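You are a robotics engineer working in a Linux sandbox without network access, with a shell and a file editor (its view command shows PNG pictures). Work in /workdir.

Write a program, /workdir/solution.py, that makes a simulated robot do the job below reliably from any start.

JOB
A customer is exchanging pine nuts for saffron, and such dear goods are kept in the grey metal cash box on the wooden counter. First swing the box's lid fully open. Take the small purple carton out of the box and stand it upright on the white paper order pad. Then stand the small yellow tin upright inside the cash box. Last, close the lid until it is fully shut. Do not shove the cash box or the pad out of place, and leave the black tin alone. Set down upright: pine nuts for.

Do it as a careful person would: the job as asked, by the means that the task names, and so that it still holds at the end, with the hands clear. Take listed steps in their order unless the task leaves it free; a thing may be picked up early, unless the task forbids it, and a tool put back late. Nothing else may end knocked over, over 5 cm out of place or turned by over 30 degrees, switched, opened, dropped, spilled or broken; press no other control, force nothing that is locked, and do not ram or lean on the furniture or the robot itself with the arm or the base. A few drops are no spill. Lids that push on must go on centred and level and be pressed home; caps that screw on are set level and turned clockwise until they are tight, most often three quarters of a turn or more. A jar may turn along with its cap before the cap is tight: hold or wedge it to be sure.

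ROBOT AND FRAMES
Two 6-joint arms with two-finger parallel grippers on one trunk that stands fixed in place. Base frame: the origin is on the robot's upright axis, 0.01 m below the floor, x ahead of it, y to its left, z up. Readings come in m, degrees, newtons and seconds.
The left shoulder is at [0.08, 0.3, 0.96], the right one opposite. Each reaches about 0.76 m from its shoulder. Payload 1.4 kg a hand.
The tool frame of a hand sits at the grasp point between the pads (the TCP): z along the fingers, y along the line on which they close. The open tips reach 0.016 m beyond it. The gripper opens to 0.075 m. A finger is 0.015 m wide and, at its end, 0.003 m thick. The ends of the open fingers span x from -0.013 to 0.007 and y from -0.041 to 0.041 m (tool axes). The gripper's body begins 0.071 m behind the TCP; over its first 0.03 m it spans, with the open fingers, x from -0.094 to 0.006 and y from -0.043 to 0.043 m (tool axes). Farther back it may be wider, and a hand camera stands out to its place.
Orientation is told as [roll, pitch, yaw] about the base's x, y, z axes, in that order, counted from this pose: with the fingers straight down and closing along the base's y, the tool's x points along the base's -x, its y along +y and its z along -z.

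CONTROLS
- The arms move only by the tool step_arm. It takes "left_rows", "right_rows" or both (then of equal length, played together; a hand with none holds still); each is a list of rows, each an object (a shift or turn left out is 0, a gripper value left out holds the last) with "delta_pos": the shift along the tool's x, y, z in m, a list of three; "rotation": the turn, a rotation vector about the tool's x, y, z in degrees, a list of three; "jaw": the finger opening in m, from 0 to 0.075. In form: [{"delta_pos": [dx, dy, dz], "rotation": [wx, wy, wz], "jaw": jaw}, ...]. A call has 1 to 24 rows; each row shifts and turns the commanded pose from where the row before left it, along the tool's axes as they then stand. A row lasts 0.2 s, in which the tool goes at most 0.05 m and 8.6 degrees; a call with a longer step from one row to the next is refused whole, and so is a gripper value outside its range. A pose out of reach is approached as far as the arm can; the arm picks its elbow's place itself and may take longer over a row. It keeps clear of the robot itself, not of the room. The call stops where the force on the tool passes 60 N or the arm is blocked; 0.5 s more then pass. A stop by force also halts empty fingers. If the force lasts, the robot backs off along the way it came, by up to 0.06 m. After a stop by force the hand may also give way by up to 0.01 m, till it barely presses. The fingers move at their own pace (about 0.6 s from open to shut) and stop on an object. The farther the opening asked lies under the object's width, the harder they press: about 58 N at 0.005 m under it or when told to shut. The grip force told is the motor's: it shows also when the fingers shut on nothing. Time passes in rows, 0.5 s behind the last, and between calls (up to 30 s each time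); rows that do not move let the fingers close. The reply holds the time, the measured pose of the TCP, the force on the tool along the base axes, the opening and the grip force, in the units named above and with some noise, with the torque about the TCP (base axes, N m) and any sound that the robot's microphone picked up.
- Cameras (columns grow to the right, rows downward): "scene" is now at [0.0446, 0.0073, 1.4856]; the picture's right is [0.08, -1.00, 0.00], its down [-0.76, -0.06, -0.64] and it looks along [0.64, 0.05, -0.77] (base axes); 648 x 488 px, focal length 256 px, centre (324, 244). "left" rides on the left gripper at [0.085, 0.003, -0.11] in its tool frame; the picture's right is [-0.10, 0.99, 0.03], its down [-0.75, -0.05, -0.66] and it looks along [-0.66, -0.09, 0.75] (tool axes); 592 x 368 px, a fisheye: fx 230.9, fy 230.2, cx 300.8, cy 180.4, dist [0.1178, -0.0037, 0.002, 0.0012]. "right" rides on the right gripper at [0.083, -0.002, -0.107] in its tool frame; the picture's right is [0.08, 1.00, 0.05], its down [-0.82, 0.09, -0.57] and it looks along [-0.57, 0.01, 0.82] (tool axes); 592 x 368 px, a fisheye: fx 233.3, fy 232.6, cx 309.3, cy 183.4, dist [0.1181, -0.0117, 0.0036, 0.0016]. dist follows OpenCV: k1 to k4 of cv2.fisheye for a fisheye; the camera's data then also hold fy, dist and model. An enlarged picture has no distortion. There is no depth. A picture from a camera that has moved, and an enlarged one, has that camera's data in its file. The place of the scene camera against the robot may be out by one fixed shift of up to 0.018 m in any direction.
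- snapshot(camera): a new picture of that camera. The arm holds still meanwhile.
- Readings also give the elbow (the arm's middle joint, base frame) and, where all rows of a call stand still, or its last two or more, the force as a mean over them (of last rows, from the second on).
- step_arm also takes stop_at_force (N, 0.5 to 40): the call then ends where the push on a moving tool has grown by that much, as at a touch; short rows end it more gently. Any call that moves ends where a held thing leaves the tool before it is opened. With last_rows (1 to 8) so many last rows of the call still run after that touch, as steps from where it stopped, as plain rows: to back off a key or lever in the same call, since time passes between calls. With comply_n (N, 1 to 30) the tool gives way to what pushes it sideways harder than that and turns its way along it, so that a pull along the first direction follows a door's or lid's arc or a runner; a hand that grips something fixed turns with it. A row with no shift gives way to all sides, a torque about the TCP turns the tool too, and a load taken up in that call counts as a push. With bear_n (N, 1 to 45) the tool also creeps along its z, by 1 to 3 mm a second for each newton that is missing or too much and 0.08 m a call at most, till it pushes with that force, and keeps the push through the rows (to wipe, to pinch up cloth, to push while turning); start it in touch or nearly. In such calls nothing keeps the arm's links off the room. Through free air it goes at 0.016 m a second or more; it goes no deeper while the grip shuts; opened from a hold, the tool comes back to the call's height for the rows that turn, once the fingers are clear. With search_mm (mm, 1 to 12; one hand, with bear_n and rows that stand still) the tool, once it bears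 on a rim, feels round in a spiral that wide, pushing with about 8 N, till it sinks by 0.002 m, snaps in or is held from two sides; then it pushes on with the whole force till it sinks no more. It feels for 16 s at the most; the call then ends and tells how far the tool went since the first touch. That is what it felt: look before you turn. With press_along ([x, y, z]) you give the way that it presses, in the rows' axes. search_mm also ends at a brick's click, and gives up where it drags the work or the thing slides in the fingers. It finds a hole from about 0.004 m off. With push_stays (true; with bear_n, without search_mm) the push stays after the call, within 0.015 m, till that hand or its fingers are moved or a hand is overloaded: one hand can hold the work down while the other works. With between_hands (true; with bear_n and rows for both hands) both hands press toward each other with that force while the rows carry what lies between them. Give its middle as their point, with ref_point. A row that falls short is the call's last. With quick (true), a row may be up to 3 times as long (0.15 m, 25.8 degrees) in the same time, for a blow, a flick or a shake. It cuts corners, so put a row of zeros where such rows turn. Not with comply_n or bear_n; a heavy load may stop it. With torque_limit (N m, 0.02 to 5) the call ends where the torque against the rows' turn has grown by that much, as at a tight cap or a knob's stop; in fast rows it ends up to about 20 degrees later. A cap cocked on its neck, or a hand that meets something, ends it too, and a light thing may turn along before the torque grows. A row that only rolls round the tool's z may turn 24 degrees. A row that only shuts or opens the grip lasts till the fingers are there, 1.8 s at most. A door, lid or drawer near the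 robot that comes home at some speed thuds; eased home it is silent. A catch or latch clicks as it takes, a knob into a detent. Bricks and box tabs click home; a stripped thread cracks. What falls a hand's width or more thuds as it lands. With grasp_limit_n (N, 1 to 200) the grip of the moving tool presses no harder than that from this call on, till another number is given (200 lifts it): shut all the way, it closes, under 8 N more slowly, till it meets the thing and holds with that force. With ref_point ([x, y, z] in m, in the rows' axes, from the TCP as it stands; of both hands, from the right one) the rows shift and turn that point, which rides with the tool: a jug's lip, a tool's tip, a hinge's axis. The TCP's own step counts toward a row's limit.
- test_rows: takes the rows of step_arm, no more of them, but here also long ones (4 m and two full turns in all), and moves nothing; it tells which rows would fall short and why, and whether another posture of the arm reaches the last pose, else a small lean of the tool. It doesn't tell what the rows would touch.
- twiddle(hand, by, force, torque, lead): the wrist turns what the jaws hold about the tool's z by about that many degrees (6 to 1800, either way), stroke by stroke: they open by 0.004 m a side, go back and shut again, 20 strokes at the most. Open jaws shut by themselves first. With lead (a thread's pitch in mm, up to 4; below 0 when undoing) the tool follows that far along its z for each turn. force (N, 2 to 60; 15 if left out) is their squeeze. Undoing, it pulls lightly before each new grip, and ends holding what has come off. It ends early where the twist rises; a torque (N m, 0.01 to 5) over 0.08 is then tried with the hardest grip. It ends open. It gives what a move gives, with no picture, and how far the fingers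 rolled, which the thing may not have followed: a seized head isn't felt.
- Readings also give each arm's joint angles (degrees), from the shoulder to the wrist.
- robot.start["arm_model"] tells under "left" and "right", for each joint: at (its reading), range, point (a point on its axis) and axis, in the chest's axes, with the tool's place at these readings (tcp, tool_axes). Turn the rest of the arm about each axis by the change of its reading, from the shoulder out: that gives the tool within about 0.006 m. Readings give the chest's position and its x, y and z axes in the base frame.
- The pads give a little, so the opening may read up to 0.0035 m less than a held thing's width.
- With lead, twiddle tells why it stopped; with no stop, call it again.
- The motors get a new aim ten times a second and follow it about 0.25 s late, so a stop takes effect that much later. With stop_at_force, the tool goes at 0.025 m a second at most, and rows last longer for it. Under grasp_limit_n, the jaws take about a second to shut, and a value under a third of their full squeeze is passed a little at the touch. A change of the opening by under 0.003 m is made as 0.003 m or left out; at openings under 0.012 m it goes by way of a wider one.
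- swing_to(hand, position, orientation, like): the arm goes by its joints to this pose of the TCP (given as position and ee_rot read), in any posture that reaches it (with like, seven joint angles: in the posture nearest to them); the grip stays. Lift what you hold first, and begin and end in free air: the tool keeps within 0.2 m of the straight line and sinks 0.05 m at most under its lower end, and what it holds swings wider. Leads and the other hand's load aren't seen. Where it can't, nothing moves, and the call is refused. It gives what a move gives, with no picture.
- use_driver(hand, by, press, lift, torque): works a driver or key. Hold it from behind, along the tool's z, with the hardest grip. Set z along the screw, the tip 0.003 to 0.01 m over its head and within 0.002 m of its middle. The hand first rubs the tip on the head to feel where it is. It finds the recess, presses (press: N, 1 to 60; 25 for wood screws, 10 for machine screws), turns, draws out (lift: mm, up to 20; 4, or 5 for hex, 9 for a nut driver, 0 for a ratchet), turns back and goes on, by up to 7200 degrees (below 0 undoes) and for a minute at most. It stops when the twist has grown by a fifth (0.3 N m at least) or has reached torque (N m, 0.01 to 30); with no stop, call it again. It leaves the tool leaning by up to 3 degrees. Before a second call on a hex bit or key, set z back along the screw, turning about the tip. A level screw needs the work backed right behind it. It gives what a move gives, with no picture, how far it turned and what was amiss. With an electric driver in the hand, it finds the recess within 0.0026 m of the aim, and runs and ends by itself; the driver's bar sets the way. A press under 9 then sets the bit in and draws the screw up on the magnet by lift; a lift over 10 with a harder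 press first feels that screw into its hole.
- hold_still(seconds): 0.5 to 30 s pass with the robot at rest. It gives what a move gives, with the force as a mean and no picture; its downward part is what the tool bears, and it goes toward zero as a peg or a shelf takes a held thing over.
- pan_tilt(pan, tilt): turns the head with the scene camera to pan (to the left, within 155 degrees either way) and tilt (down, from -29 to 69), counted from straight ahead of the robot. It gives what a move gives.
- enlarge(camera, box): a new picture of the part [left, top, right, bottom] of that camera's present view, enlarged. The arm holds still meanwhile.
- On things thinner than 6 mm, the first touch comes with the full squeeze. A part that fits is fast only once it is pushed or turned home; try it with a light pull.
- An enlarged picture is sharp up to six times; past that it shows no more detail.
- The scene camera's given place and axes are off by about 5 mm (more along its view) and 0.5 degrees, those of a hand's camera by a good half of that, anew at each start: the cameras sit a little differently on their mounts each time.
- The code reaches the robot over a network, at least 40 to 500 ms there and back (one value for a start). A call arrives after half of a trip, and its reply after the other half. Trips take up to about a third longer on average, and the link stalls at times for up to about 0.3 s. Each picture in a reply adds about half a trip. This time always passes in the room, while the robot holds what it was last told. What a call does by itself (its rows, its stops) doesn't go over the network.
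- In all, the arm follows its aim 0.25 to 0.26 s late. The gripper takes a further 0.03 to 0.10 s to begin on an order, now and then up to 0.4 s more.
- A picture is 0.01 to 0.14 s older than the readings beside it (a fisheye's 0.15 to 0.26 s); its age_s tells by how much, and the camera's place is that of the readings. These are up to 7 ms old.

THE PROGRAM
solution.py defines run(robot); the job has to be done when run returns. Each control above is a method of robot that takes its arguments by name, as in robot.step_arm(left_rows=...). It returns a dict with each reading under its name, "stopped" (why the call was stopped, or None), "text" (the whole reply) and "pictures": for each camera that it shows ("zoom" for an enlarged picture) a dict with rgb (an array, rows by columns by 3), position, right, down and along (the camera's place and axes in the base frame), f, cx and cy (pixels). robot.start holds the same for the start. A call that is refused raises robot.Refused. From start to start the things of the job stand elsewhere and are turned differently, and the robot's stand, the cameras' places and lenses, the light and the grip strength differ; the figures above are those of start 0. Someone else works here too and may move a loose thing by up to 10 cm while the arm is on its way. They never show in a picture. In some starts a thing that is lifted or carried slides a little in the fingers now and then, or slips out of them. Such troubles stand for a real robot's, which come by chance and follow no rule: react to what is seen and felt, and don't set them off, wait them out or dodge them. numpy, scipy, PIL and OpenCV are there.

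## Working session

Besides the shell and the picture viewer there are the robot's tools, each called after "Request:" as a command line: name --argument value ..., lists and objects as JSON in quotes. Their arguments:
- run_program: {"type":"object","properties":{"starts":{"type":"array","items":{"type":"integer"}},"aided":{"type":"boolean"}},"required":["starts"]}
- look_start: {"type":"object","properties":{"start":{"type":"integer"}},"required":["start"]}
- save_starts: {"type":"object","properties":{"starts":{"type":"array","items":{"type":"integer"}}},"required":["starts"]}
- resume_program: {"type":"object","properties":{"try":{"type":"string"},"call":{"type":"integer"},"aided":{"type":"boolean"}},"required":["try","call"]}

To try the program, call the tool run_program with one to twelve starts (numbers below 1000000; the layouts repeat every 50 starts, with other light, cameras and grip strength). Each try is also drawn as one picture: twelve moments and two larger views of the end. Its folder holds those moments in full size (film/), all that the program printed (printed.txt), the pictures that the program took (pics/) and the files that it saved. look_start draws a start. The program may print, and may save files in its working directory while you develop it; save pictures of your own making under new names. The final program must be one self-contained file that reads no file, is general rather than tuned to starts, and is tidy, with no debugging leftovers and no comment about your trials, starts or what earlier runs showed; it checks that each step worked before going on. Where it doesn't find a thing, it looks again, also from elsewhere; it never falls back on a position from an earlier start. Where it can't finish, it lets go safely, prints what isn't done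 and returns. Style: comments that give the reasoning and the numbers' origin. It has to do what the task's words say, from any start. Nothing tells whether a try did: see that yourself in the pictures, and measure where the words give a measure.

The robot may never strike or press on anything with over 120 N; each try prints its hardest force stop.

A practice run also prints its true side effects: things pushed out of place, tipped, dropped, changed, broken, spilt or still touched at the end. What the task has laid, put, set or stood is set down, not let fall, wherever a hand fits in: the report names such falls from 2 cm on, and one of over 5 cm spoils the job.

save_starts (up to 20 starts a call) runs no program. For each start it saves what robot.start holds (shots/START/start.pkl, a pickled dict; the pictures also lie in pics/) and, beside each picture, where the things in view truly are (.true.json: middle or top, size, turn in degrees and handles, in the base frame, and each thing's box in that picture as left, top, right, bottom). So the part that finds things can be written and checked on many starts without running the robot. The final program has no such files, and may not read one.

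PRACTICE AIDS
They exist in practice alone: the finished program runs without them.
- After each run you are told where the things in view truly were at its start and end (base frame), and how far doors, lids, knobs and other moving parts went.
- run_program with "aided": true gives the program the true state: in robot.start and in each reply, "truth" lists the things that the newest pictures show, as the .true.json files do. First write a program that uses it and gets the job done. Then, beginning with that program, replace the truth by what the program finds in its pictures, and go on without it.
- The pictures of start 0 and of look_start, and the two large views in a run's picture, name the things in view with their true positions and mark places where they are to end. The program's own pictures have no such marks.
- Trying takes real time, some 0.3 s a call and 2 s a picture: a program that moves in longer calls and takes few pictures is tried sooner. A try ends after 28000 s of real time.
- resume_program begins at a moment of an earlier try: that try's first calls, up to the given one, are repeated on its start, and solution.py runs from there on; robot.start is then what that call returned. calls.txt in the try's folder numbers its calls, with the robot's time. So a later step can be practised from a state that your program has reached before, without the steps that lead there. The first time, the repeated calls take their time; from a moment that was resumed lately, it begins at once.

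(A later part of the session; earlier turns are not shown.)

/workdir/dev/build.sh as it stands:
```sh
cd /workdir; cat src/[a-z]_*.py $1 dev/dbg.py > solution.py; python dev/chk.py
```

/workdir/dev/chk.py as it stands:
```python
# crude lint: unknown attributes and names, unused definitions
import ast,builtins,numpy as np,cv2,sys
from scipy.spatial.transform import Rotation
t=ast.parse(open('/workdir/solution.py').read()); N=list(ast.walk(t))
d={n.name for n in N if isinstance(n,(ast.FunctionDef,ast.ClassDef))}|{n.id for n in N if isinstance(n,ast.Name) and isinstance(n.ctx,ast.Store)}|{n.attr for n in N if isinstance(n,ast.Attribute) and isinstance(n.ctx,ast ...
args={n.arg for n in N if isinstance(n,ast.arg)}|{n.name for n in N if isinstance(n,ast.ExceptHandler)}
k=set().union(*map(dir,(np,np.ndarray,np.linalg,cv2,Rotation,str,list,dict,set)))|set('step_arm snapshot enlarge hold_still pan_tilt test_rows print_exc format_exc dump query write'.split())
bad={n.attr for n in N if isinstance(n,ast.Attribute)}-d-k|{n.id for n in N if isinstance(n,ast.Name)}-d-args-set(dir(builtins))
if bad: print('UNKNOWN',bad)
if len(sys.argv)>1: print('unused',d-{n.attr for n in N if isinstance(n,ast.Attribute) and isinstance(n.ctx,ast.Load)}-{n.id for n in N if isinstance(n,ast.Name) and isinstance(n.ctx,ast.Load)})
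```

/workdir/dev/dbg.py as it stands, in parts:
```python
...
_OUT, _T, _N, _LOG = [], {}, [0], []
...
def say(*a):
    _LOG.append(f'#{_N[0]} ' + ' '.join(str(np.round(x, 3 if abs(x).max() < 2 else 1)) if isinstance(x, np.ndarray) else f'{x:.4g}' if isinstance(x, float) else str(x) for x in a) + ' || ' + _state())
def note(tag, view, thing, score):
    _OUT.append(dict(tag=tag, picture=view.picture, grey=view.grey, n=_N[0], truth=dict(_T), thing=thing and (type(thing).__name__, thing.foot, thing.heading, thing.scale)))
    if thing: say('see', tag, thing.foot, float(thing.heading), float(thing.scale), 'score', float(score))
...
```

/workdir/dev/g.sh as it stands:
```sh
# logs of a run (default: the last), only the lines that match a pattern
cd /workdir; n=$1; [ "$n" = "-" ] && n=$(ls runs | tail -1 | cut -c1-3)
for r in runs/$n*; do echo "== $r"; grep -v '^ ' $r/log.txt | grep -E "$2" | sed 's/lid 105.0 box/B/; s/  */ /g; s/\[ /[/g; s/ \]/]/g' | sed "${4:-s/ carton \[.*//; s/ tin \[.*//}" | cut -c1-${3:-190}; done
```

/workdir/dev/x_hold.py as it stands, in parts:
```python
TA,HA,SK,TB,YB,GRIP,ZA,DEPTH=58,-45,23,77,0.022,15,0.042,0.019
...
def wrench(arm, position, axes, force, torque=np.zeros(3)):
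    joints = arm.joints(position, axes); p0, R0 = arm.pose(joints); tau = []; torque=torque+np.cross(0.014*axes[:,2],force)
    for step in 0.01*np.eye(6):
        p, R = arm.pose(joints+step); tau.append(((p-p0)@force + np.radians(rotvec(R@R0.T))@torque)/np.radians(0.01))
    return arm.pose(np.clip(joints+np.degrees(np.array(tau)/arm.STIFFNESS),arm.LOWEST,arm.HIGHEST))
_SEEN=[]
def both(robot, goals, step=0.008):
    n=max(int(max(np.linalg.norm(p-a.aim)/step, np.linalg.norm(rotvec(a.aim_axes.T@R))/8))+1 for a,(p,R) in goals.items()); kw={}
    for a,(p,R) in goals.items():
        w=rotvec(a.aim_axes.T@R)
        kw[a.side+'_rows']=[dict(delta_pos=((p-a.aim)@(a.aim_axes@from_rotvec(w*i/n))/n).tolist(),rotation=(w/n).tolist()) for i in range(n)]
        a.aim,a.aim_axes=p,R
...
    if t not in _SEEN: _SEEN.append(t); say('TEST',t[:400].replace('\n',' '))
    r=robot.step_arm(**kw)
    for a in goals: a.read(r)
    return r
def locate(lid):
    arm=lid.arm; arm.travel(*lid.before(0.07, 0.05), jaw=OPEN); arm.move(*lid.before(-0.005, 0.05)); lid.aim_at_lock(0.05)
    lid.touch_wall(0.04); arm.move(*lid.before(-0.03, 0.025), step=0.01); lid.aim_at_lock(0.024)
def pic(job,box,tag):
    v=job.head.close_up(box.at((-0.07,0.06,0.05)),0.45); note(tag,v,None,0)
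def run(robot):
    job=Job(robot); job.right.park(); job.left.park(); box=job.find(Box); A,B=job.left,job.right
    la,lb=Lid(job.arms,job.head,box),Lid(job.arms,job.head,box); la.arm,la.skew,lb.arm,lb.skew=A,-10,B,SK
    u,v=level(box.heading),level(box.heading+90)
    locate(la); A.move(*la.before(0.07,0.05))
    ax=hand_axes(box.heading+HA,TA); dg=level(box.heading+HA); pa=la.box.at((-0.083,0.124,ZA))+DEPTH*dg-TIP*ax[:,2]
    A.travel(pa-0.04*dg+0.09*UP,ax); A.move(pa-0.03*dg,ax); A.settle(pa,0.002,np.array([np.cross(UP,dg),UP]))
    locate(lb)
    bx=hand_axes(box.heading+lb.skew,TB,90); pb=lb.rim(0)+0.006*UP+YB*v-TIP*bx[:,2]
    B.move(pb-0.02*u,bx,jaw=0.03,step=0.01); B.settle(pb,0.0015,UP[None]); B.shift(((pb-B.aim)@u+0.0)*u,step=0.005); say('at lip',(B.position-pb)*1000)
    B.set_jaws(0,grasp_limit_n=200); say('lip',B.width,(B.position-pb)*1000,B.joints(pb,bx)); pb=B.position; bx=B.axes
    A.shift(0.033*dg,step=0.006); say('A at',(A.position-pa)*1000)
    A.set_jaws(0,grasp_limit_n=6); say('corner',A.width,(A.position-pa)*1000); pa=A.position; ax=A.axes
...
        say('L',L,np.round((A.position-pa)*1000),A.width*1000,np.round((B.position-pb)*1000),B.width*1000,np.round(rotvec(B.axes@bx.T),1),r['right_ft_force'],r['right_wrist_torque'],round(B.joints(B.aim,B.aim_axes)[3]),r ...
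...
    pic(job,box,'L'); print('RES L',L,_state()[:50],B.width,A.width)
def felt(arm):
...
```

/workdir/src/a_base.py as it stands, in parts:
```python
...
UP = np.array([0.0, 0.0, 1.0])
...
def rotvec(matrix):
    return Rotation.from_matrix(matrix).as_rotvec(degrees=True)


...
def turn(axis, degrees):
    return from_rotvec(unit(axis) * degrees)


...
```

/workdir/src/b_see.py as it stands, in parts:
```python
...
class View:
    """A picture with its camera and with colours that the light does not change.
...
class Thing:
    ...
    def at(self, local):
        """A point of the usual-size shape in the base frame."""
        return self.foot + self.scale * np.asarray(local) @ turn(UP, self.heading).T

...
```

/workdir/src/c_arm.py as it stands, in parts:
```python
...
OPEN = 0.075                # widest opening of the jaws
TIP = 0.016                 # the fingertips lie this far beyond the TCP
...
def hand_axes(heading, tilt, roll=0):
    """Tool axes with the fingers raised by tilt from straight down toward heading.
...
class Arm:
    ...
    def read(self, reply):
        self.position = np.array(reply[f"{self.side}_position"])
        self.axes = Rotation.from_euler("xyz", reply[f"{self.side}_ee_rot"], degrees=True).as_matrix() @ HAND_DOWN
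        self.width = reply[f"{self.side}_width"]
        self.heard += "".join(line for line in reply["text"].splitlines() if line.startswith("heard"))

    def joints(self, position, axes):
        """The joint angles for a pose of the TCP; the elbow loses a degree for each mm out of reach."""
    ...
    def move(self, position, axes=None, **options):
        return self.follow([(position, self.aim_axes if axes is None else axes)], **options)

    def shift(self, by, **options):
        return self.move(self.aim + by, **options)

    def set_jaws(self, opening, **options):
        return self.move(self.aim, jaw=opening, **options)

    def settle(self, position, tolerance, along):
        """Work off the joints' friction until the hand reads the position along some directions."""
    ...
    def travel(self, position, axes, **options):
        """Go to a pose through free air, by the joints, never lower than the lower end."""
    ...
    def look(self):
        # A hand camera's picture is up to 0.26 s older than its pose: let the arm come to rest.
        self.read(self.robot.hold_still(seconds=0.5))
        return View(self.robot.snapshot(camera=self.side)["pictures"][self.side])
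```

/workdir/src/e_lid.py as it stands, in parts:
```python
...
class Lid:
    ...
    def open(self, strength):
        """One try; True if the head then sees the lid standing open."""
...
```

View /workdir/pics/m.png

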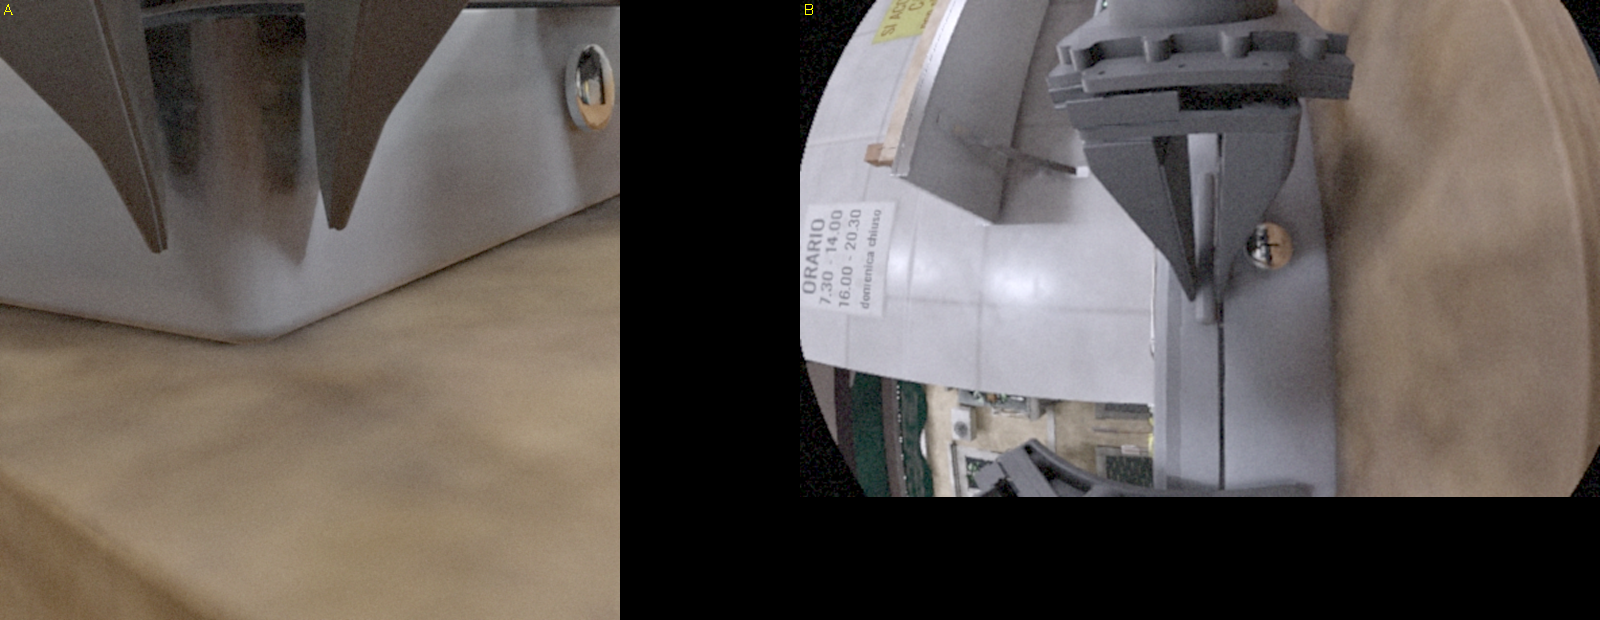

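```bash
cd /workdir; python - <<'EOF'
s=open('dev/x_hold.py').read()
s=s.replace("52,-45,25,82,0.02,15,0.036,0.021\nFX,FY=0.25,0.7","58,-45,23,77,0.022,15,0.042,0.019\nFX,FY=0.3,0.72")
s=s.replace("""    r=robot.step_arm(**kw)
""","""    t=robot.test_rows(**kw)['text']
    if t not in _SEEN: _SEEN.append(t); say('TEST',t[:400].replace('\\n',' '))
    r=robot.step_arm(**kw)
""").replace("def both(","_SEEN=[]\ndef both(")
s=s.replace("""    x=[l for l in r['text'].splitlines() if not l.startswith(('t:','left_','right_','chest','head','heard'))]
    if x: say('TEXT',x)
""","    return r\n")
a=s.index("    for L in (4,6,8"); b=s.index("    pic(job,box,'L')")
s=s[:a]+"""    for L in range(4,33,2):
        D=max(1.4*L-5,0.8*L); F=max(D,12)*(FX*u-FY*v); R=turn(v,0.1*L); tip=pb+0.014*bx[:,2]
        r=both(robot,{A:wrench(A,pa,ax,F-D*UP),B:wrench(B,tip-0.014*R@bx[:,2],R@bx,L*UP-0.85*F,0.03*L*v+0.05*L*u)})
        say('L',L,np.round((A.position-pa)*1000),A.width*1000,np.round((B.position-pb)*1000),B.width*1000,np.round(rotvec(B.axes@bx.T),1),r['right_ft_force'],r['right_wrist_torque'],round(B.joints(B.aim,B.aim_axes)[3]),round(np.linalg.norm(B.aim-B.position)*1000))
        if _T['cash box lid']['now']>2 or _T['cash box']['tilt']>4 or B.width<0.003 or r['stopped']: break
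        if L%4==2 and L>6: A.set_jaws(0,grasp_limit_n=0.85*D+3)
"""+s[b:]
s=s.replace("    A.look(); note('A',View(robot.enlarge(camera='left',box=[160,70,400,220])['pictures']['zoom']),None,0); B.heard=''\n","")
open('dev/x_hold.py','w').write(s)
EOF
sh dev/build.sh dev/x_hold.py
```

```text
(no output)
```

Request:
run_program --starts '[57,64,65]' --aided true

```text
start 57: the program ran to its end; ended at 101 s after 120 calls; force stops 0; side effects: cash box is still touched; cash box lid is still touched; picture: runs/059_start57/film.png
truly, at the start (base frame, m): cash box lid middle [0.581, 0.03, 0.965], turned to -0.0 degrees (shut 0.0, open 105.0); saffron carton middle [0.565, 0.028, 0.926], turned 95.0 degrees; order pad middle [0.631, -0.208, 0.896], turned 97.0 degrees; pine nut tin middle [0.529, -0.283, 0.921], turned -80.0 degrees; pepper tin middle [0.439, -0.346, 0.921], turned 68.0 degrees; cash box middle [0.584, 0.03, 0.917], turned -85.0 degrees; cash register void key middle [0.671, -0.401, 1.061], slid to -0.0 (shut 0.0, open 0.004); cash register drawer release key middle [0.672, -0.453, 1.061], slid to -0.0 (shut 0.0, open 0.004)
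truly, at the end (base frame, m): cash box lid middle [0.586, 0.03, 0.965], turned to 0.0 degrees (shut 0.0, open 105.0); saffron carton middle [0.569, 0.029, 0.926], turned 92.0 degrees; order pad middle [0.631, -0.208, 0.896], turned 97.0 degrees; pine nut tin middle [0.529, -0.283, 0.921], turned -80.0 degrees; cash box middle [0.588, 0.03, 0.917], turned -88.0 degrees; pepper tin middle [0.439, -0.346, 0.921], turned 68.0 degrees
truly, parts that move: cash box lid turns from 0 (shut) to 105 (open) degrees: -0 at the start, -0 to 0.2 on the way, 0 at the end; cash register void key slides from 0 (shut) to 4 (open) mm: -0 at the start, -0 to -0 on the way, -0 at the end; cash register drawer release key slides from 0 (shut) to 4 (open) mm: -0 at the start, -0 to -0 on the way, -0 at the end; cash register bag key slides from 0 (shut) to 4 (open) mm: -0 at the start, -0 to -0 on the way, -0 at the end; cash register total key slides from 0 (shut) to 4 (open) mm: -0 at the start, -0 to -0 on the way, -0 at the end; cash register juice key slides from 0 (shut) to 4 (open) mm: -0 at the start, -0 to -0 on the way, -0 at the end; cash register granita key slides from 0 (shut) to 4 (open) mm: -0 at the start, -0 to -0 on the way, -0 at the end; cash register wine key slides from 0 (shut) to 4 (open) mm: -0 at the start, -0 to -0 on the way, -0 at the end
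RES L 10 lid 0.0 box 4,0 y-3 t0 0.0086 0.03

start 64: the program ran to its end; ended at 85 s after 97 calls; force stops 0; side effects: cash box is still touched; cash box lid is still touched; picture: runs/059_start64/film.png
truly, at the start (base frame, m): cash box lid middle [0.555, -0.036, 0.979], turned to -0.0 degrees (shut 0.0, open 105.0); saffron carton middle [0.536, -0.038, 0.931], turned 95.0 degrees; order pad middle [0.632, -0.275, 0.902], turned 98.0 degrees; pine nut tin middle [0.487, -0.267, 0.928], turned -156.0 degrees; pepper tin middle [0.393, -0.384, 0.928], turned 119.0 degrees; cash box middle [0.558, -0.036, 0.926], turned -85.0 degrees; cash register void key middle [0.616, -0.449, 1.066], slid to -0.0 (shut 0.0, open 0.004); cash register drawer release key middle [0.613, -0.501, 1.066], slid to -0.0 (shut 0.0, open 0.004)
truly, at the end (base frame, m): cash box lid middle [0.559, -0.034, 0.979], turned to -0.0 degrees (shut 0.0, open 105.0); saffron carton middle [0.54, -0.035, 0.931], turned 93.0 degrees; order pad middle [0.632, -0.275, 0.902], turned 98.0 degrees; pine nut tin middle [0.487, -0.267, 0.928], turned -156.0 degrees; cash box middle [0.561, -0.034, 0.926], turned -87.0 degrees; pepper tin middle [0.393, -0.384, 0.928], turned 119.0 degrees
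truly, parts that move: cash box lid turns from 0 (shut) to 105 (open) degrees: -0 at the start, -0 to 0.1 on the way, -0 at the end; cash register void key slides from 0 (shut) to 4 (open) mm: -0 at the start, -0 to -0 on the way, -0 at the end; cash register drawer release key slides from 0 (shut) to 4 (open) mm: -0 at the start, -0 to -0 on the way, -0 at the end; cash register bag key slides from 0 (shut) to 4 (open) mm: -0 at the start, -0 to -0 on the way, -0 at the end; cash register total key slides from 0 (shut) to 4 (open) mm: -0 at the start, -0 to -0 on the way, -0 at the end; cash register juice key slides from 0 (shut) to 4 (open) mm: -0 at the start, -0 to -0 on the way, -0 at the end; cash register chestnuts key slides from 0 (shut) to 4 (open) mm: -0 at the start, -0 to -0 on the way, -0 at the end; cash register drawer slides from 0 (shut) to 240 (open) mm: 0 at the start, 0 to 0 on the way, 0 at the end
RES L 10 lid -0.0 box 3,2 y-2 t0 0.009 0.033

start 65: the program ran to its end; ended at 119 s after 114 calls; force stops 0; side effects: cash box was pushed out of place; cash box lid is still touched; picture: runs/059_start65/film.png
truly, at the start (base frame, m): cash box lid middle [0.49, 0.125, 0.976], turned to -0.0 degrees (shut 0.0, open 105.0); saffron carton middle [0.472, 0.125, 0.934], turned 89.0 degrees; order pad middle [0.599, -0.167, 0.904], turned -144.0 degrees; pine nut tin middle [0.432, -0.126, 0.931], turned -48.0 degrees; pepper tin middle [0.408, -0.267, 0.931], turned 105.0 degrees; cash box middle [0.492, 0.125, 0.927], turned -91.0 degrees; cash register drawer middle [0.648, -0.487, 0.934], slid to 0.0 (shut 0.0, open 0.24); cash register void key middle [0.627, -0.338, 1.069], slid to -0.0 (shut 0.0, open 0.004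); cash register drawer release key middle [0.631, -0.39, 1.069], slid to -0.0 (shut 0.0, open 0.004); cash register total key middle [0.64, -0.494, 1.069], slid to -0.0 (shut 0.0, open 0.004); cash register bag key middle [0.676, -0.334, 1.069], slid to -0.0 (shut 0.0, open 0.004); cash register juice key middle [0.681, -0.386, 1.069], slid to -0.0 (shut 0.0, open 0.004); cash register chestnuts key middle [0.685, -0.437, 1.069], slid to -0.0 (shut 0.0, open 0.004)
truly, at the end (base frame, m): cash box lid middle [0.49, 0.141, 0.988], turned to 0.0 degrees (shut 0.0, open 105.0); saffron carton middle [0.466, 0.144, 0.949], turned 86.0 degrees; order pad middle [0.599, -0.167, 0.904], turned -144.0 degrees; pine nut tin middle [0.432, -0.126, 0.931], turned -48.0 degrees; cash box middle [0.484, 0.141, 0.939], turned -94.0 degrees; pepper tin middle [0.408, -0.267, 0.931], turned 105.0 degrees
truly, parts that move: cash box lid turns from 0 (shut) to 105 (open) degrees: -0 at the start, -0 to 0.1 on the way, 0 at the end; cash register drawer slides from 0 (shut) to 240 (open) mm: 0 at the start, 0 to 0 on the way, 0 at the end; cash register void key slides from 0 (shut) to 4 (open) mm: -0 at the start, -0 to -0 on the way, -0 at the end; cash register drawer release key slides from 0 (shut) to 4 (open) mm: -0 at the start, -0 to -0 on the way, -0 at the end; cash register total key slides from 0 (shut) to 4 (open) mm: -0 at the start, -0 to -0 on the way, -0 at the end; cash register bag key slides from 0 (shut) to 4 (open) mm: -0 at the start, -0 to -0 on the way, -0 at the end; cash register juice key slides from 0 (shut) to 4 (open) mm: -0 at the start, -0 to -0 on the way, -0 at the end; cash register chestnuts key slides from 0 (shut) to 4 (open) mm: -0 at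 the start, -0 to -0 on the way, -0 at the end
RES L 12 lid 0.0 box -8,16 y-3 t9 0.0071 0.0
```

```bash
cd /workdir; sh dev/g.sh - 'lip|A at|corner|L [0-9]|TEST|!!' 330
```

```text
== runs/059_start57
#108 at lip [-3.2 -1.3 0.9] || lid -0.0 box 5,1 y-1 t0
#109 lip 0.0089 [-3.5 -1.2 -2.6] [38.3 22.7 123. -42.5 -10.3 92.4] || lid 0.0 box 5,1 y-1 t0
#110 A at [-1. -1. -4.6] || lid 0.0 box 5,1 y-1 t0
#111 corner 0.0464 [2. 6. -5.9] || lid 0.0 box 6,1 y-1 t0
#112 TEST every row is in reach || lid 0.0 box 6,1 y-1 t0
#113 L 4 [-1. -1. -1.] 43.2 [-2. 5. 4.] 8.8 [1.2 0.1 0.9] [6.3, -1.9, -5.5] [0.03, -0.3, -0.24] -48 71 || lid 0.1 box 6,1 y-1 t0
#115 L 6 [-1. -1. -1.] 43.1 [-2. 5. 6.] 8.8 [1.9 0.2 0.8] [4.5, -4.6, -6.9] [0.05, -0.29, -0.21] -51 90 || lid 0.1 box 6,1 y-1 t0
#117 L 8 [-2. -1. -2.] 43.1 [-2. 5. 8.] 8.7 [3.2 0.8 0.8] [3.2, -7.7, -6.8] [-0.09, 0.01, -0.04] -53 110 || lid 0.2 box 6,1 y-2 t0
#119 !! stopped in row 4 (left hand): the held thing left the tool; the commanded pose is now the measured one [] || lid 0.0 box 4,0 y-3 t0
#119 L 10 [-4. 6. -11.] 30 [-3. 4. 2.] 8.6 [3.6 2.6 0.] [-2.3, -2.0, -1.5] [0.08, -0.08, 0.05] -56 139 || lid 0.0 box 4,0 y-3 t0
== runs/059_start64
#85 at lip [-2. -1.8 8.3] || lid -0.0 box 6,1 y-1 t0
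#86 lip 0.0093 [-3.1 -2.3 1.8] [30.1 16.3 139.3 -52.5 -2.8 90.6] || lid 0.0 box 6,1 y-1 t0
#87 A at [1.2 0.4 -4.] || lid 0.0 box 6,1 y-1 t0
#88 corner 0.0492 [4.3 5.1 -5.2] || lid 0.0 box 6,1 y-1 t0
#89 TEST every row is in reach || lid 0.0 box 6,1 y-1 t0
#90 L 4 [-2. -0. -1.] 42.6 [-2. 3. 3.] 9 [1.9 0.9 0.5] [1.8, -6.1, -6.0] [0.28, -0.32, -0.18] -55 63 || lid 0.0 box 6,1 y-1 t0
#92 L 6 [-2. -0. -2.] 42.6 [-2. 3. 4.] 9 [2.2 0.9 0.4] [4.3, -5.4, -8.8] [0.15, -0.28, -0.22] -57 79 || lid 0.0 box 6,1 y-1 t0
#94 L 8 [-3. -0. -3.] 42.3 [-2. 3. 5.] 9 [2.6 0.9 0.5] [2.3, -6.1, -11.8] [0.08, -0.31, -0.24] -59 97 || lid 0.1 box 6,1 y-1 t0
#96 !! stopped in row 3 (left hand): the held thing left the tool; the commanded pose is now the measured one [] || lid 0.0 box 3,2 y-2 t0
#96 L 10 [-5. 6. -14.] 33 [-4. 4. 1.] 9 [2.9 2.2 0.6] [0.8, 0.2, -1.9] [0.15, -0.22, 0.0] -62 120 || lid 0.0 box 3,2 y-2 t0
== runs/059_start65
#99 at lip [-2.3 -1.3 0.6] || lid -0.0 box 5,1 y0 t0
#100 lip 0.0084 [-2.9 -1.1 -3.4] [58.7 26.6 118.3 -38.8 -35.6 99.5] || lid 0.0 box 5,1 y0 t0
#101 A at [-2.5 -0.7 -6.7] || lid 0.0 box 5,1 y0 t0
#102 corner 0.049 [4.7 7.1 -6.9] || lid 0.0 box 5,1 y0 t0
#103 TEST every row is in reach || lid 0.0 box 5,1 y0 t0
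#104 L 4 [-1. -1. -1.] 45.3 [-4. 4. 4.] 8.1 [2.7 1. 0.5] [1.4, -7.5, -5.0] [0.42, -0.2, -0.24] -46 77 || lid 0.1 box 5,1 y0 t0
#106 L 6 [-1. -1. -2.] 45.6 [-4. 4. 4.] 8.1 [3. 1. 0.5] [1.3, -6.6, -3.5] [0.14, -0.03, -0.2] -49 99 || lid 0.1 box 5,1 y0 t0
#108 L 8 [-3. 1. -5.] 40.6 [-4. 4. 6.] 8.1 [3.6 1.1 0.4] [0.8, -7.9, -9.6] [0.02, -0.02, -0.25] -52 121 || lid 0.1 box 5,1 y-1 t0
#110 L 10 [-5. 3. -13.] 31.9 [-4. 5. 8.] 8.1 [4.7 1.4 0.4] [1.2, -7.4, -10.4] [-0.25, 0.13, -0.3] -54 143 || lid 0.1 box 5,2 y-1 t0
#113 !! stopped in row 4 (left hand): the held thing left the tool; the commanded pose is now the measured one [] || lid 0.0 box -8,16 y-3 t9
#113 L 12 [-37. -18. -38.] 0 [-8. 17. 27.] 7.1 [7.9 -0.2 2.3] [-1.4, -0.3, -2.5] [0.04, -0.24, -0.2] -57 147 || lid 0.0 box -8,16 y-3 t9
```

```bash
cd /workdir; cat dev/dyn.py dev/x_flick.py; grep -h -E 'lid plan' runs/052*/log.txt | cut -c1-40 | tr '\n' ';'
```

```text
# rough model of the arm's own lag (PD joints, point masses), to see how the fingertip strays in a quick move
from see import *
exec(open('/workdir/src/c_arm.py').read()+open('/workdir/src/e_lid.py').read())
class R0: start=pickle.load(open('/workdir/shots/0/start.pkl','rb'))
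def chain(arm,q):
    out, across = level(q[0]), level(q[0] + 90)
    upper, fore, link = (turn(across, a) @ UP for a in np.cumsum(q[1:4]) - [0, arm.KINK, 0])
    sq=np.cross(across,link); p,ax=arm.pose(q)
    s=arm.base+arm.SHOULDER*out; e=s+arm.UPPER*upper; w=e+arm.FORE*fore; w2=w+arm.WRIST*link
    O=[arm.base,s,e,w,w2,w2]; A=[UP,across,across,across,-sq,ax[:,2]]
    M=[((s+e)/2,1.47,2),((e+w)/2,0.98,3),(w+0.06*link,0.47,4),(w2+0.04*ax[:,2],0.4,5),(w2+0.09*ax[:,2]+0.02*ax[:,0],0.7,6)]
    def J(P,n=6): return np.array([np.cross(A[i],P-O[i])*(i<n) for i in range(6)]).T
    H=np.diag([.032]*3+[.004]*3)+sum(m*J(P,n).T@J(P,n) for P,m,n in M)
    return p,ax,H,J
def fly(arm,start,poses,sign,T=0.9,kd=np.array([5,5,5,1.5,1.5,1.5]),load=None):
    P=[start]
    for p,a in poses:
        p0,a0=P[-1]; P+=[((p0+p)/2,a0@from_rotvec(rotvec(a0.T@a)/2)),(p,a)]
    Q=np.radians([arm.joints(*x) for x in P]); q=Q[0].copy(); v=np.zeros(6); dt=0.004; tr=[]
    for t in np.arange(0,T,dt):
        qc=np.array([np.interp(t,np.arange(len(Q))*0.1,Q[:,i]) for i in range(6)])
        p,ax,H,J=chain(arm,np.degrees(q)); tip=p+TIP*ax[:,2]-sign*OPEN/2*ax[:,1]; tr.append(tip)
        tau=arm.STIFFNESS*(qc-q)
        if load is not None and tip[2]>load: tau=tau+J(tip).T@(-2.2*UP)
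        v=np.linalg.solve(H+dt*np.diag(kd),H@v+dt*tau); q=q+dt*v
    return np.array(tr)
if __name__=='__main__':
  arm=Arm(R0,'left')
  for s in (0,3):
    box=true_things(layout(s)['T'])[Box]; ahead=level(box.heading); left=level(box.heading+90)
    for roll,tilt,skew,d,lean,pitch,hold in ((-90,80,-5,.09,.04,0,15),(-90,80,-5,.13,.04,0,15),(90,75,0,.149,.04,0,17),(90,75,0,.149,.12,0,25),(90,75,0,.149,.04,0,35),(90,75,0,.149,.1,0,38),(90,75,0,.149,.16,0,20),(90,75,0,.12,.08,0,20),(90,75,0,.11,.1,15,22),(90,75,0,.149,.15,15,30)):
        lid=Lid(box,arm,box.heading+skew,roll); st=lid.hand(lid.rim(0)-0.035*UP,tilt)
        top=(st[0]+d*unit(UP+lean*ahead),turn(left,pitch)@st[1]); h=lid.bearing(hold,lid.hand(lid.rim(hold),tilt-pitch/2),1.5)
        tr=fly(arm,st,[top,h],np.sign(st[1][2,1]),load=lid.rim(0)[2])-box.at(HINGE)
        z=tr[:,2]; r=np.where(z>0,np.hypot(tr@ahead,z),-tr@ahead)-RIM*box.scale; n=z.argmax(); f=lambda a,zz:np.interp(zz,z[:n+1],a[:n+1],right=np.nan)
        zs=[0,.02,.04,.06,.08,.1]
        print(s,roll,tilt,d,lean,pitch,hold,'out',np.round(f(r,zs)*1000),f'max {r.max()*1000:.0f} min {r.min()*1000:.0f} side {(tr@left).min()*1000:.0f} {(tr@left).max()*1000:.0f} v {f(np.gradient(z)/.004,0):.2f} top {z.max():.3f}')
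VAR=[(149,12,12,32,14),(148,12,20,32,14),(146,12,30,32,14),(148,25,20,35,14),(146,25,32,35,14),(142,25,45,35,14),(149,0,12,30,14),(148,0,20,30,14),(149,-12,4,28,14),(149,-12,14,28,14),(149,-25,4,28,14),(149,-25,14,28,14),(149,6,15,30,14),(148,18,24,32,14)]
def run(robot):
    job=Job(robot); job.right.park(); job.left.park()
    lid=Lid(job.arms,job.head,job.find(Box)); lid.has_room(job.find(Tin)); arm=lid.arm
    arm.travel(*lid.before(0.07, 0.05), jaw=OPEN); arm.move(*lid.before(-0.005, 0.05)); lid.aim_at_lock(0.05)
    lid.touch_wall(0.04); lead=(arm.aim - arm.position) @ lid.ahead
    arm.move(*lid.before(-0.03, 0.025), step=0.01); lid.aim_at_lock(0.024)
    H=lambda:np.array(_T['cash box lid']['handles'][0]); Y=lambda:heading_of(np.array(_T['cash box lid']['pivot'])-H())
    h0,y0,b0=H(),Y(),lid.box; res=[]
    try:
      for stroke,pitch,f1,end,fwd,*more in VAR:
        h=H(); pv=np.array(_T['cash box lid']['pivot']); b=Box(b0.foot,b0.heading+Y()-y0,b0.scale); lid.box=b.moved(b0.lock().foot-b.lock().foot+h-h0); u=lid.ahead=level(b.heading); start,ax=lid.before(-0.035)
        arm.move(start+0.01*UP-0.025*u,ax, step=0.02)
        arm.move(start - 0.02*u, step=0.01); arm.settle(start, 0.002, UP[None]); arm.shift((0.019 + lead) * u, step=0.005); z0=arm.position[2]-start[2]
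        top = arm.aim + stroke/1000*UP + f1/1000*u, turn(level(lid.box.heading + 90), pitch) @ arm.aim_axes
        arm.heard=''; P=[top,lid.lifting(end,fwd/1000)]+([lid.lifting(more[0],more[1]/1000)] if more else [])
        if arm.slack(P)<0: res.append('lim'); continue
        n0=robot.hold_still(seconds=0.5)['t']; arm.follow(P, step=0.15, quick=True)
        ang=_T['cash box lid']['now']; tl=_T['cash box']['tilt']; c='c' if 'click' in arm.heard else ''
        say('flick',stroke,pitch,end,z0,(arm.position-arm.aim)*1000,robot.hold_still(seconds=0.5)['t']-n0)
        if ang>3 or tl>3: arm.follow([lid.lifting(x) for x in [*range(end,2,-5),0]],step=0.01)
        if tl>3: arm.move(*lid.before(-0.02), step=0.01)
        arm.shift(-(0.025+(arm.aim-lid.before(0)[0])@u)*u,step=0.01); d=(_T['cash box lid']['pivot']-pv)@u*1000
        res.append(f"{abs(ang):.0f}{c}{f'T{tl}' if tl>2 else ''}/{d:.0f}")
    finally: print('RES',arm.side,lid.skew,' '.join(f'{r:8}' for r in res))
#16 lid plan left 0 True || lid -0.0 box;#77 lid plan left 0 True || lid -0.0 box;#16 lid plan left 0 True || lid -0.0 box;#16 lid plan right 8 True || lid -0.0 bo;#83 lid plan right 8 True || lid -0.0 bo;#154 lid plan right 8 True || lid -0.0 b;#225 lid plan left -8 True || lid -0.0 b;#303 lid plan left -8 True || lid -0.0 b;#381 lid plan left -15 True || lid -0.0 ;#16 lid plan right 8 True || lid -0.0 bo;#16 lid plan left 0 True || lid -0.0 box;#80 lid plan left 0 True || lid -0.0 box;#145 lid plan left 0 True || lid -0.0 bo;#209 lid plan left 0 True || lid -0.0 bo;#16 lid plan left 0 True || lid -0.0 box;#78 lid plan left 0 True || lid -0.0 box;#139 lid plan left 0 True || lid -0.0 bo;#202 lid plan left 0 True || lid -0.0 bo;#265 lid plan left 0 True || lid -0.0 bo;#326 lid plan left 0 True || lid -0.0 bo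;#16 lid plan left 0 True || lid -0.0 box;#16 lid plan left 0 True || lid -0.0 box;#16 lid plan right 8 True || lid -0.0 bo;#84 lid plan right 0 True || lid -0.0 bo;#148 lid plan right 0 True || lid -0.0 b;#210 lid plan right 0 True || lid -0.0 b;#278 lid plan right 0 True || lid -0.0 b;#16 lid plan left 0 True || lid -0.0 box;#87 lid plan left 0 True || lid -0.0 box;#155 lid plan left 0 True || lid -0.0 bo;#222 lid plan left 0 True || lid -0.0 bo;#289 lid plan left 0 True || lid -0.0 bo;#357 lid plan left 0 True || lid -0.0 bo;#425 lid plan left 0 True || lid -0.0 bo;#16 lid plan left -8 True || lid -0.0 bo;#78 lid plan left -8 True || lid -0.0 bo;#16 lid plan left -8 False || lid -0.0 b;#65 lid plan left -8 True || lid -0.0 bo;#116 lid plan left -8 True || lid -0.0 b;#167 lid plan left -8 True || lid -0.0 b;#225 lid plan left -8 True || lid -0.0 b;#280 lid plan left -8 True || lid -0.0 b;
```

```bash
cd /workdir; for r in runs/0[0-5]*; do if grep -qi flick $r/log.txt $r/printed.txt 2>/dev/null; then echo -n "$(basename $r): "; cat $r/log.txt $r/printed.txt 2>/dev/null| grep -E 'FLICK|lid plan' | sed -E 's/.*lid plan (l|r)[a-z]+ ([-0-9]+).*/\1\2/; s/.*FLICK ([0-9.]+) ([-0-9.]+).*lid ([-0-9.]+) box.* t([0-9.]+)( .*|$)/\1,\2:\3/' | sed -E 's/.*FLICK//' | cut -c1-40 | tr '\n' ' '; echo; fi; done | cut -c1-170 | tail -75
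```

```text
028_start4: #7 lid plan 5 0.05 100 || lid -0.0 box 0 0.13,-0.02753:13.6 
029_start2: #7 lid plan -5 0 80 || lid -0.0 box 0,0  0.13,-0.03065:18.2 
029_start4: #7 lid plan 5 0.05 100 || lid -0.0 box 0 0.13,-0.03657:15.3 
030_start1: #8 lid plan -5 0 80 || lid -0.0 box 0,0  0.13,-0.03458:19.4 
030_start2: #8 lid plan -5 0 80 || lid -0.0 box 0,0  0.13,-0.03121:17.8 
031_start19: #13 lid plan -15 0.004279 || lid -0.0 bo #61 lid plan -5 0.0309 || lid -0.0 box 0 0.13,0.07897:-0.0 0.13,0.07837:-0.0 0.149,0.07327:-0.0 0.12,0.05877:19.1 
031_start26: #13 lid plan -5 0.1581 || lid -0.0 box 0 0.13,0.07147:24.4 
031_start29: #24 lid plan -25 0.01572 || lid -0.0 box #78 lid plan -5 0.04288 || lid -0.0 box  0.13,0.05188:15.2 
031_start33: #13 lid plan -25 0.01455 || lid -0.0 box #63 lid plan -15 0.0757 || lid -0.0 box  0.13,0.06051:22.3 
031_start4: #13 lid plan -5 0.1675 || lid -0.0 box 0 0.13,0.05808:18.3 
031_start6: #13 lid plan -25 0.1285 || lid -0.0 box  0.13,0.06591:22.3 0.13,0.07171:-0.0 0.149,0.06861:-0.0 
033_start0: #8 lid plan -5 0.1524 || lid -0.0 box 0, 0.1,0.04858:15.1 
033_start26: #8 lid plan -5 0.1584 || lid -0.0 box 0, 0.1,0.05348:0.0 0.13,0.05901:0.0 0.1,0.07211:-0.0 0.08,0.07331:-0.0 
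033_start4: #8 lid plan -5 0.1674 || lid -0.0 box 0, 0.1,0.04967:15.5 
033_start6: #8 lid plan -25 0.1286 || lid -0.0 box 0 0.1,0.0595:20.8 
034_start13: #8 lid plan -15 0.1321 || lid -0.0 box 0 
034_start26: #8 lid plan -5 0.1584 || lid -0.0 box 0, 
034_start3: #8 lid plan 5 0.1208 || lid -0.0 box 0,0 
034_start4: #8 lid plan -5 0.1675 || lid -0.0 box 0, 
034_start5: #8 lid plan -25 0.1512 || lid -0.0 box 0 
034_start6: #8 lid plan -25 0.1286 || lid -0.0 box 0 
035_start13: r0 
035_start26: l0 
035_start3: l0 
035_start37: r0 
035_start4: l0 
035_start5: r8 
035_start6: r0 
036_start13: r0 
036_start26: l0 
036_start37: r0 
036_start5: r8 
037_start126: l0 
037_start13: r0 
037_start26: l0 
037_start37: r0 
037_start5: r8 
037_start54: l0 
039_start13: r0 0.125,10:32.2 
039_start26: l0 0.125,10:38.6 
039_start4: l0 0.125,10:34.5 
039_start5: r15 0.125,10:32.7 
039_start6: r0 0.125,10:34.5 
040_start13: r0 0.125,10:-0.0 r0 0.149,12:-0.0 r0 0.125,10:34.6 
040_start26: l0 0.125,10:38.4 
040_start5: r15 0.125,10:30.2 
040_start6: r0 0.125,10:37.7 
045_start13: r0 0.125,10:34.2 
045_start26: l0 0.125,10:39.0 
045_start29: l-8 l-8 0.125,10:26.5 l-8 0.1,10:21.9 
045_start5: r15 0.125,10:29.8 
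046_start13: r0 0.125,10:36.3 
046_start26: l0 0.125,10:-0.0 l0 0.149,12:-0.0 l0 0.125,10:-0.0 l-8 0.149,12:-0.0 l-8 0.125,10:35.4 l-8 0.1,10:-0.0 l-8 0.125,10:-0.0 
046_start29: l-8 l-8 0.125,10:25.7 
046_start5: r15 0.125,10:33.1 
050_start126: l0 
050_start26: l0 
050_start37: r15 
050_start76: l0 
051_start126: l0 
051_start26: l0 
051_start54: l0 
051_start76: l0 
052_start50: l0 0.125,10:0.0 l0 0.137,11:38.5 
052_start53: l0 0.125,10:27.1 
052_start57: r8 0.125,10:0.0 r8 0.137,11:-0.0 r8 0.148,12:-0.0 l-8 0.148,12:-0.0 l-8 0.148,12:-0.0 l-15 0.148,12:37.7 
052_start58: r8 0.125,10:27.8 
052_start59: l0 0.125,10:-0.0 l0 0.137,11:-0.0 l0 0.148,12:-0.0 l0 0.148,12:-0.0 
052_start60: l0 0.125,10:-0.0 l0 0.137,11:-0.0 l0 0.148,12:-0.0 l0 0.148,12:-0.0 l0 0.148,12:-0.0 l0 0.148,12:-0.0 
052_start61: l0 0.125,10:31.4 
052_start62: l0 0.125,10:33.8 
052_start64: r8 0.125,10:0.0 r0 0.137,11:0.0 r0 0.148,12:0.0 r0 0.148,12:-0.0 r0 0.148,12:-0.0 
052_start65: l0 0.125,10:0.0 l0 0.137,11:-0.0 l0 0.148,12:-0.0 l0 0.148,12:-0.0 l0 0.148,12:-0.0 l0 0.148,12:-0.0 l0 0.148,12:-0.0 
052_start66: l-8 0.125,10:-0.0 l-8 0.137,11:38.1 
052_start79: l-8 l-8 0.125,10:0.0 l-8 0.137,11:0.0 l-8 0.148,12:-0.0 l-8 0.148,12:-0.0 l-8 0.148,12:0.0 
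```

```bash
cd /workdir; python - <<'EOF'
s=open('dev/x_hold.py').read()
s=s.replace("58,-45,23,77,0.022,15,0.042,0.019\nFX,FY=0.3,0.72","58,-65,20,80,0.024,15,0.043,0.019")
s=s.replace("""    t=robot.test_rows(**kw)['text']
    if t not in _SEEN: _SEEN.append(t); say('TEST',t[:400].replace('\\n',' '))
""","""    t=robot.test_rows(**kw)['text']
    if 'every row' not in t: say('TEST',t[:300].replace('\\n',' '))
""")
a=s.index("    ax=hand_axes(box.heading+HA,TA)"); b=s.index("    locate(lb)")
s=s[:a]+"""    ax=min((hand_axes(box.heading+HA,TA,r) for r in (55,-55)),key=lambda a:a[2,1]); pa=la.box.at((-0.058,0.124,ZA))-ax@[0,OPEN/2,TIP]
    A.travel(pa+0.04*v+0.09*UP,ax); A.move(pa+0.025*v,ax); A.settle(pa,0.002,np.array([u,UP]))
"""+s[b:]
a=s.index("    A.shift(0.033*dg"); b=s.index("    pic(job,box,'L')")
s=s[:a]+"""    for i in range(4): A.shift(-0.009*v,step=0.005)
    say('A at',(A.position-pa)*1000,A.joints(pa,ax)); pa=A.position; ax=A.axes; B.heard=''
    def pull(P,D,L):
        F=P*(-v-0.15*u); FA=F-D*UP; R=turn(v,0.08*L); tip=pb+0.014*bx[:,2]
        r=both(robot,{A:wrench(A,pa,ax,FA,np.cross(OPEN/2*ax[:,1],FA)),B:wrench(B,tip-0.014*R@bx[:,2],R@bx,L*UP-0.85*F,0.02*L*v+0.02*L*u)})
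        say('L',L,round(P),np.round((A.position-pa)*1000),np.round((B.position-pb)*1000),B.width*1000,np.round(rotvec(B.axes@bx.T),1),r['right_ft_force'],round(B.joints(B.aim,B.aim_axes)[3]),round(np.linalg.norm(B.aim-B.position)*1000))
        return _T['cash box lid']['now']>2 or _T['cash box']['tilt']>4 or B.width<0.003 or r['stopped']
    pull(6,0,2); pull(12,3,3)
    A.look(); note('A',View(robot.enlarge(camera='left',box=[160,70,400,220])['pictures']['zoom']),None,0)
    for L in range(4,33,2):
        D=max(1.3*L-5,0.8*L)
        if pull(D/0.8+7,D,L): break
"""+s[b:]
open('dev/x_hold.py','w').write(s)
EOF
sh dev/build.sh dev/x_hold.py
```

```text
(no output)
```

Request:
run_program --starts '[57,64,65]' --aided true

```text
start 57: the program ran to its end; ended at 98 s after 122 calls; force stops 0; side effects: cash box is still touched; cash box lid is still touched; picture: runs/060_start57/film.png
truly, at the start (base frame, m): cash box lid middle [0.581, 0.03, 0.965], turned to -0.0 degrees (shut 0.0, open 105.0); saffron carton middle [0.565, 0.028, 0.926], turned 95.0 degrees; order pad middle [0.631, -0.208, 0.896], turned 97.0 degrees; pine nut tin middle [0.529, -0.283, 0.921], turned -80.0 degrees; pepper tin middle [0.439, -0.346, 0.921], turned 68.0 degrees; cash box middle [0.584, 0.03, 0.917], turned -85.0 degrees; cash register void key middle [0.671, -0.401, 1.061], slid to -0.0 (shut 0.0, open 0.004); cash register drawer release key middle [0.672, -0.453, 1.061], slid to -0.0 (shut 0.0, open 0.004)
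truly, at the end (base frame, m): cash box lid middle [0.589, 0.033, 0.973], turned to 0.1 degrees (shut 0.0, open 105.0); saffron carton middle [0.569, 0.033, 0.935], turned 93.0 degrees; order pad middle [0.631, -0.208, 0.896], turned 97.0 degrees; pine nut tin middle [0.529, -0.283, 0.921], turned -80.0 degrees; cash box middle [0.586, 0.033, 0.925], turned -87.0 degrees; pepper tin middle [0.439, -0.346, 0.921], turned 68.0 degrees
truly, parts that move: cash box lid turns from 0 (shut) to 105 (open) degrees: -0 at the start, -0 to 0.1 on the way, 0.1 at the end; cash register void key slides from 0 (shut) to 4 (open) mm: -0 at the start, -0 to -0 on the way, -0 at the end; cash register drawer release key slides from 0 (shut) to 4 (open) mm: -0 at the start, -0 to -0 on the way, -0 at the end; cash register bag key slides from 0 (shut) to 4 (open) mm: -0 at the start, -0 to -0 on the way, -0 at the end; cash register total key slides from 0 (shut) to 4 (open) mm: -0 at the start, -0 to -0 on the way, -0 at the end; cash register juice key slides from 0 (shut) to 4 (open) mm: -0 at the start, -0 to -0 on the way, -0 at the end; cash register granita key slides from 0 (shut) to 4 (open) mm: -0 at the start, -0 to -0 on the way, -0 at the end; cash register wine key slides from 0 (shut) to 4 (open) mm: -0 at the start, -0 to -0 on the way, -0 at the end
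RES L 6 lid 0.1 box 2,3 y-2 t6 0.0074 0.075

start 64: the program ran to its end; ended at 96 s after 115 calls; force stops 0; side effects: cash box is still touched; cash box lid is still touched; picture: runs/060_start64/film.png
truly, at the start (base frame, m): cash box lid middle [0.555, -0.036, 0.979], turned to -0.0 degrees (shut 0.0, open 105.0); saffron carton middle [0.536, -0.038, 0.931], turned 95.0 degrees; order pad middle [0.632, -0.275, 0.902], turned 98.0 degrees; pine nut tin middle [0.487, -0.267, 0.928], turned -156.0 degrees; pepper tin middle [0.393, -0.384, 0.928], turned 119.0 degrees; cash box middle [0.558, -0.036, 0.926], turned -85.0 degrees; cash register void key middle [0.616, -0.449, 1.066], slid to -0.0 (shut 0.0, open 0.004); cash register drawer release key middle [0.613, -0.501, 1.066], slid to -0.0 (shut 0.0, open 0.004)
truly, at the end (base frame, m): cash box lid middle [0.563, -0.037, 0.979], turned to -0.0 degrees (shut 0.0, open 105.0); saffron carton middle [0.544, -0.038, 0.931], turned 93.0 degrees; order pad middle [0.632, -0.275, 0.902], turned 98.0 degrees; pine nut tin middle [0.487, -0.267, 0.928], turned -156.0 degrees; cash box middle [0.566, -0.037, 0.926], turned -86.0 degrees; pepper tin middle [0.393, -0.384, 0.928], turned 119.0 degrees
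truly, parts that move: cash box lid turns from 0 (shut) to 105 (open) degrees: -0 at the start, -0 to 0.1 on the way, -0 at the end; cash register void key slides from 0 (shut) to 4 (open) mm: -0 at the start, -0 to -0 on the way, -0 at the end; cash register drawer release key slides from 0 (shut) to 4 (open) mm: -0 at the start, -0 to -0 on the way, -0 at the end; cash register bag key slides from 0 (shut) to 4 (open) mm: -0 at the start, -0 to -0 on the way, -0 at the end; cash register total key slides from 0 (shut) to 4 (open) mm: -0 at the start, -0 to -0 on the way, -0 at the end; cash register juice key slides from 0 (shut) to 4 (open) mm: -0 at the start, -0 to -0 on the way, -0 at the end; cash register chestnuts key slides from 0 (shut) to 4 (open) mm: -0 at the start, -0 to -0 on the way, -0 at the end; cash register drawer slides from 0 (shut) to 240 (open) mm: 0 at the start, 0 to 0 on the way, 0 at the end
RES L 16 lid -0.0 box 8,-1 y-1 t0 0.009 0.075

start 65: the program ran to its end; ended at 122 s after 124 calls; force stops 0; side effects: cash box is still touched; cash box lid is still touched; picture: runs/060_start65/film.png
truly, at the start (base frame, m): cash box lid middle [0.49, 0.125, 0.976], turned to -0.0 degrees (shut 0.0, open 105.0); saffron carton middle [0.472, 0.125, 0.934], turned 89.0 degrees; order pad middle [0.599, -0.167, 0.904], turned -144.0 degrees; pine nut tin middle [0.432, -0.126, 0.931], turned -48.0 degrees; pepper tin middle [0.408, -0.267, 0.931], turned 105.0 degrees; cash box middle [0.492, 0.125, 0.927], turned -91.0 degrees; cash register drawer middle [0.648, -0.487, 0.934], slid to 0.0 (shut 0.0, open 0.24); cash register void key middle [0.627, -0.338, 1.069], slid to -0.0 (shut 0.0, open 0.004); cash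 register drawer release key middle [0.631, -0.39, 1.069], slid to -0.0 (shut 0.0, open 0.004); cash register total key middle [0.64, -0.494, 1.069], slid to -0.0 (shut 0.0, open 0.004); cash register bag key middle [0.676, -0.334, 1.069], slid to -0.0 (shut 0.0, open 0.004); cash register juice key middle [0.681, -0.386, 1.069], slid to -0.0 (shut 0.0, open 0.004); cash register chestnuts key middle [0.685, -0.437, 1.069], slid to -0.0 (shut 0.0, open 0.004)
truly, at the end (base frame, m): cash box lid middle [0.497, 0.124, 0.976], turned to 0.0 degrees (shut 0.0, open 105.0); saffron carton middle [0.455, 0.056, 0.934], turned 87.0 degrees; order pad middle [0.599, -0.167, 0.904], turned -144.0 degrees; pine nut tin middle [0.432, -0.126, 0.931], turned -48.0 degrees; cash box middle [0.499, 0.124, 0.927], turned -91.0 degrees; pepper tin middle [0.408, -0.267, 0.931], turned 105.0 degrees
truly, parts that move: cash box lid turns from 0 (shut) to 105 (open) degrees: -0 at the start, -0 to 0.2 on the way, 0 at the end; cash register drawer slides from 0 (shut) to 240 (open) mm: 0 at the start, 0 to 0 on the way, 0 at the end; cash register void key slides from 0 (shut) to 4 (open) mm: -0 at the start, -0 to -0 on the way, -0 at the end; cash register drawer release key slides from 0 (shut) to 4 (open) mm: -0 at the start, -0 to -0 on the way, -0 at the end; cash register total key slides from 0 (shut) to 4 (open) mm: -0 at the start, -0 to -0 on the way, -0 at the end; cash register bag key slides from 0 (shut) to 4 (open) mm: -0 at the start, -0 to -0 on the way, -0 at the end; cash register juice key slides from 0 (shut) to 4 (open) mm: -0 at the start, -0 to -0 on the way, -0 at the end; cash register chestnuts key slides from 0 (shut) to 4 (open) mm: -0 at the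 start, -0 to -0 on the way, -0 at the end
RES L 14 lid 0.0 box 7,-1 y0 t0 0.0081 0.075
```

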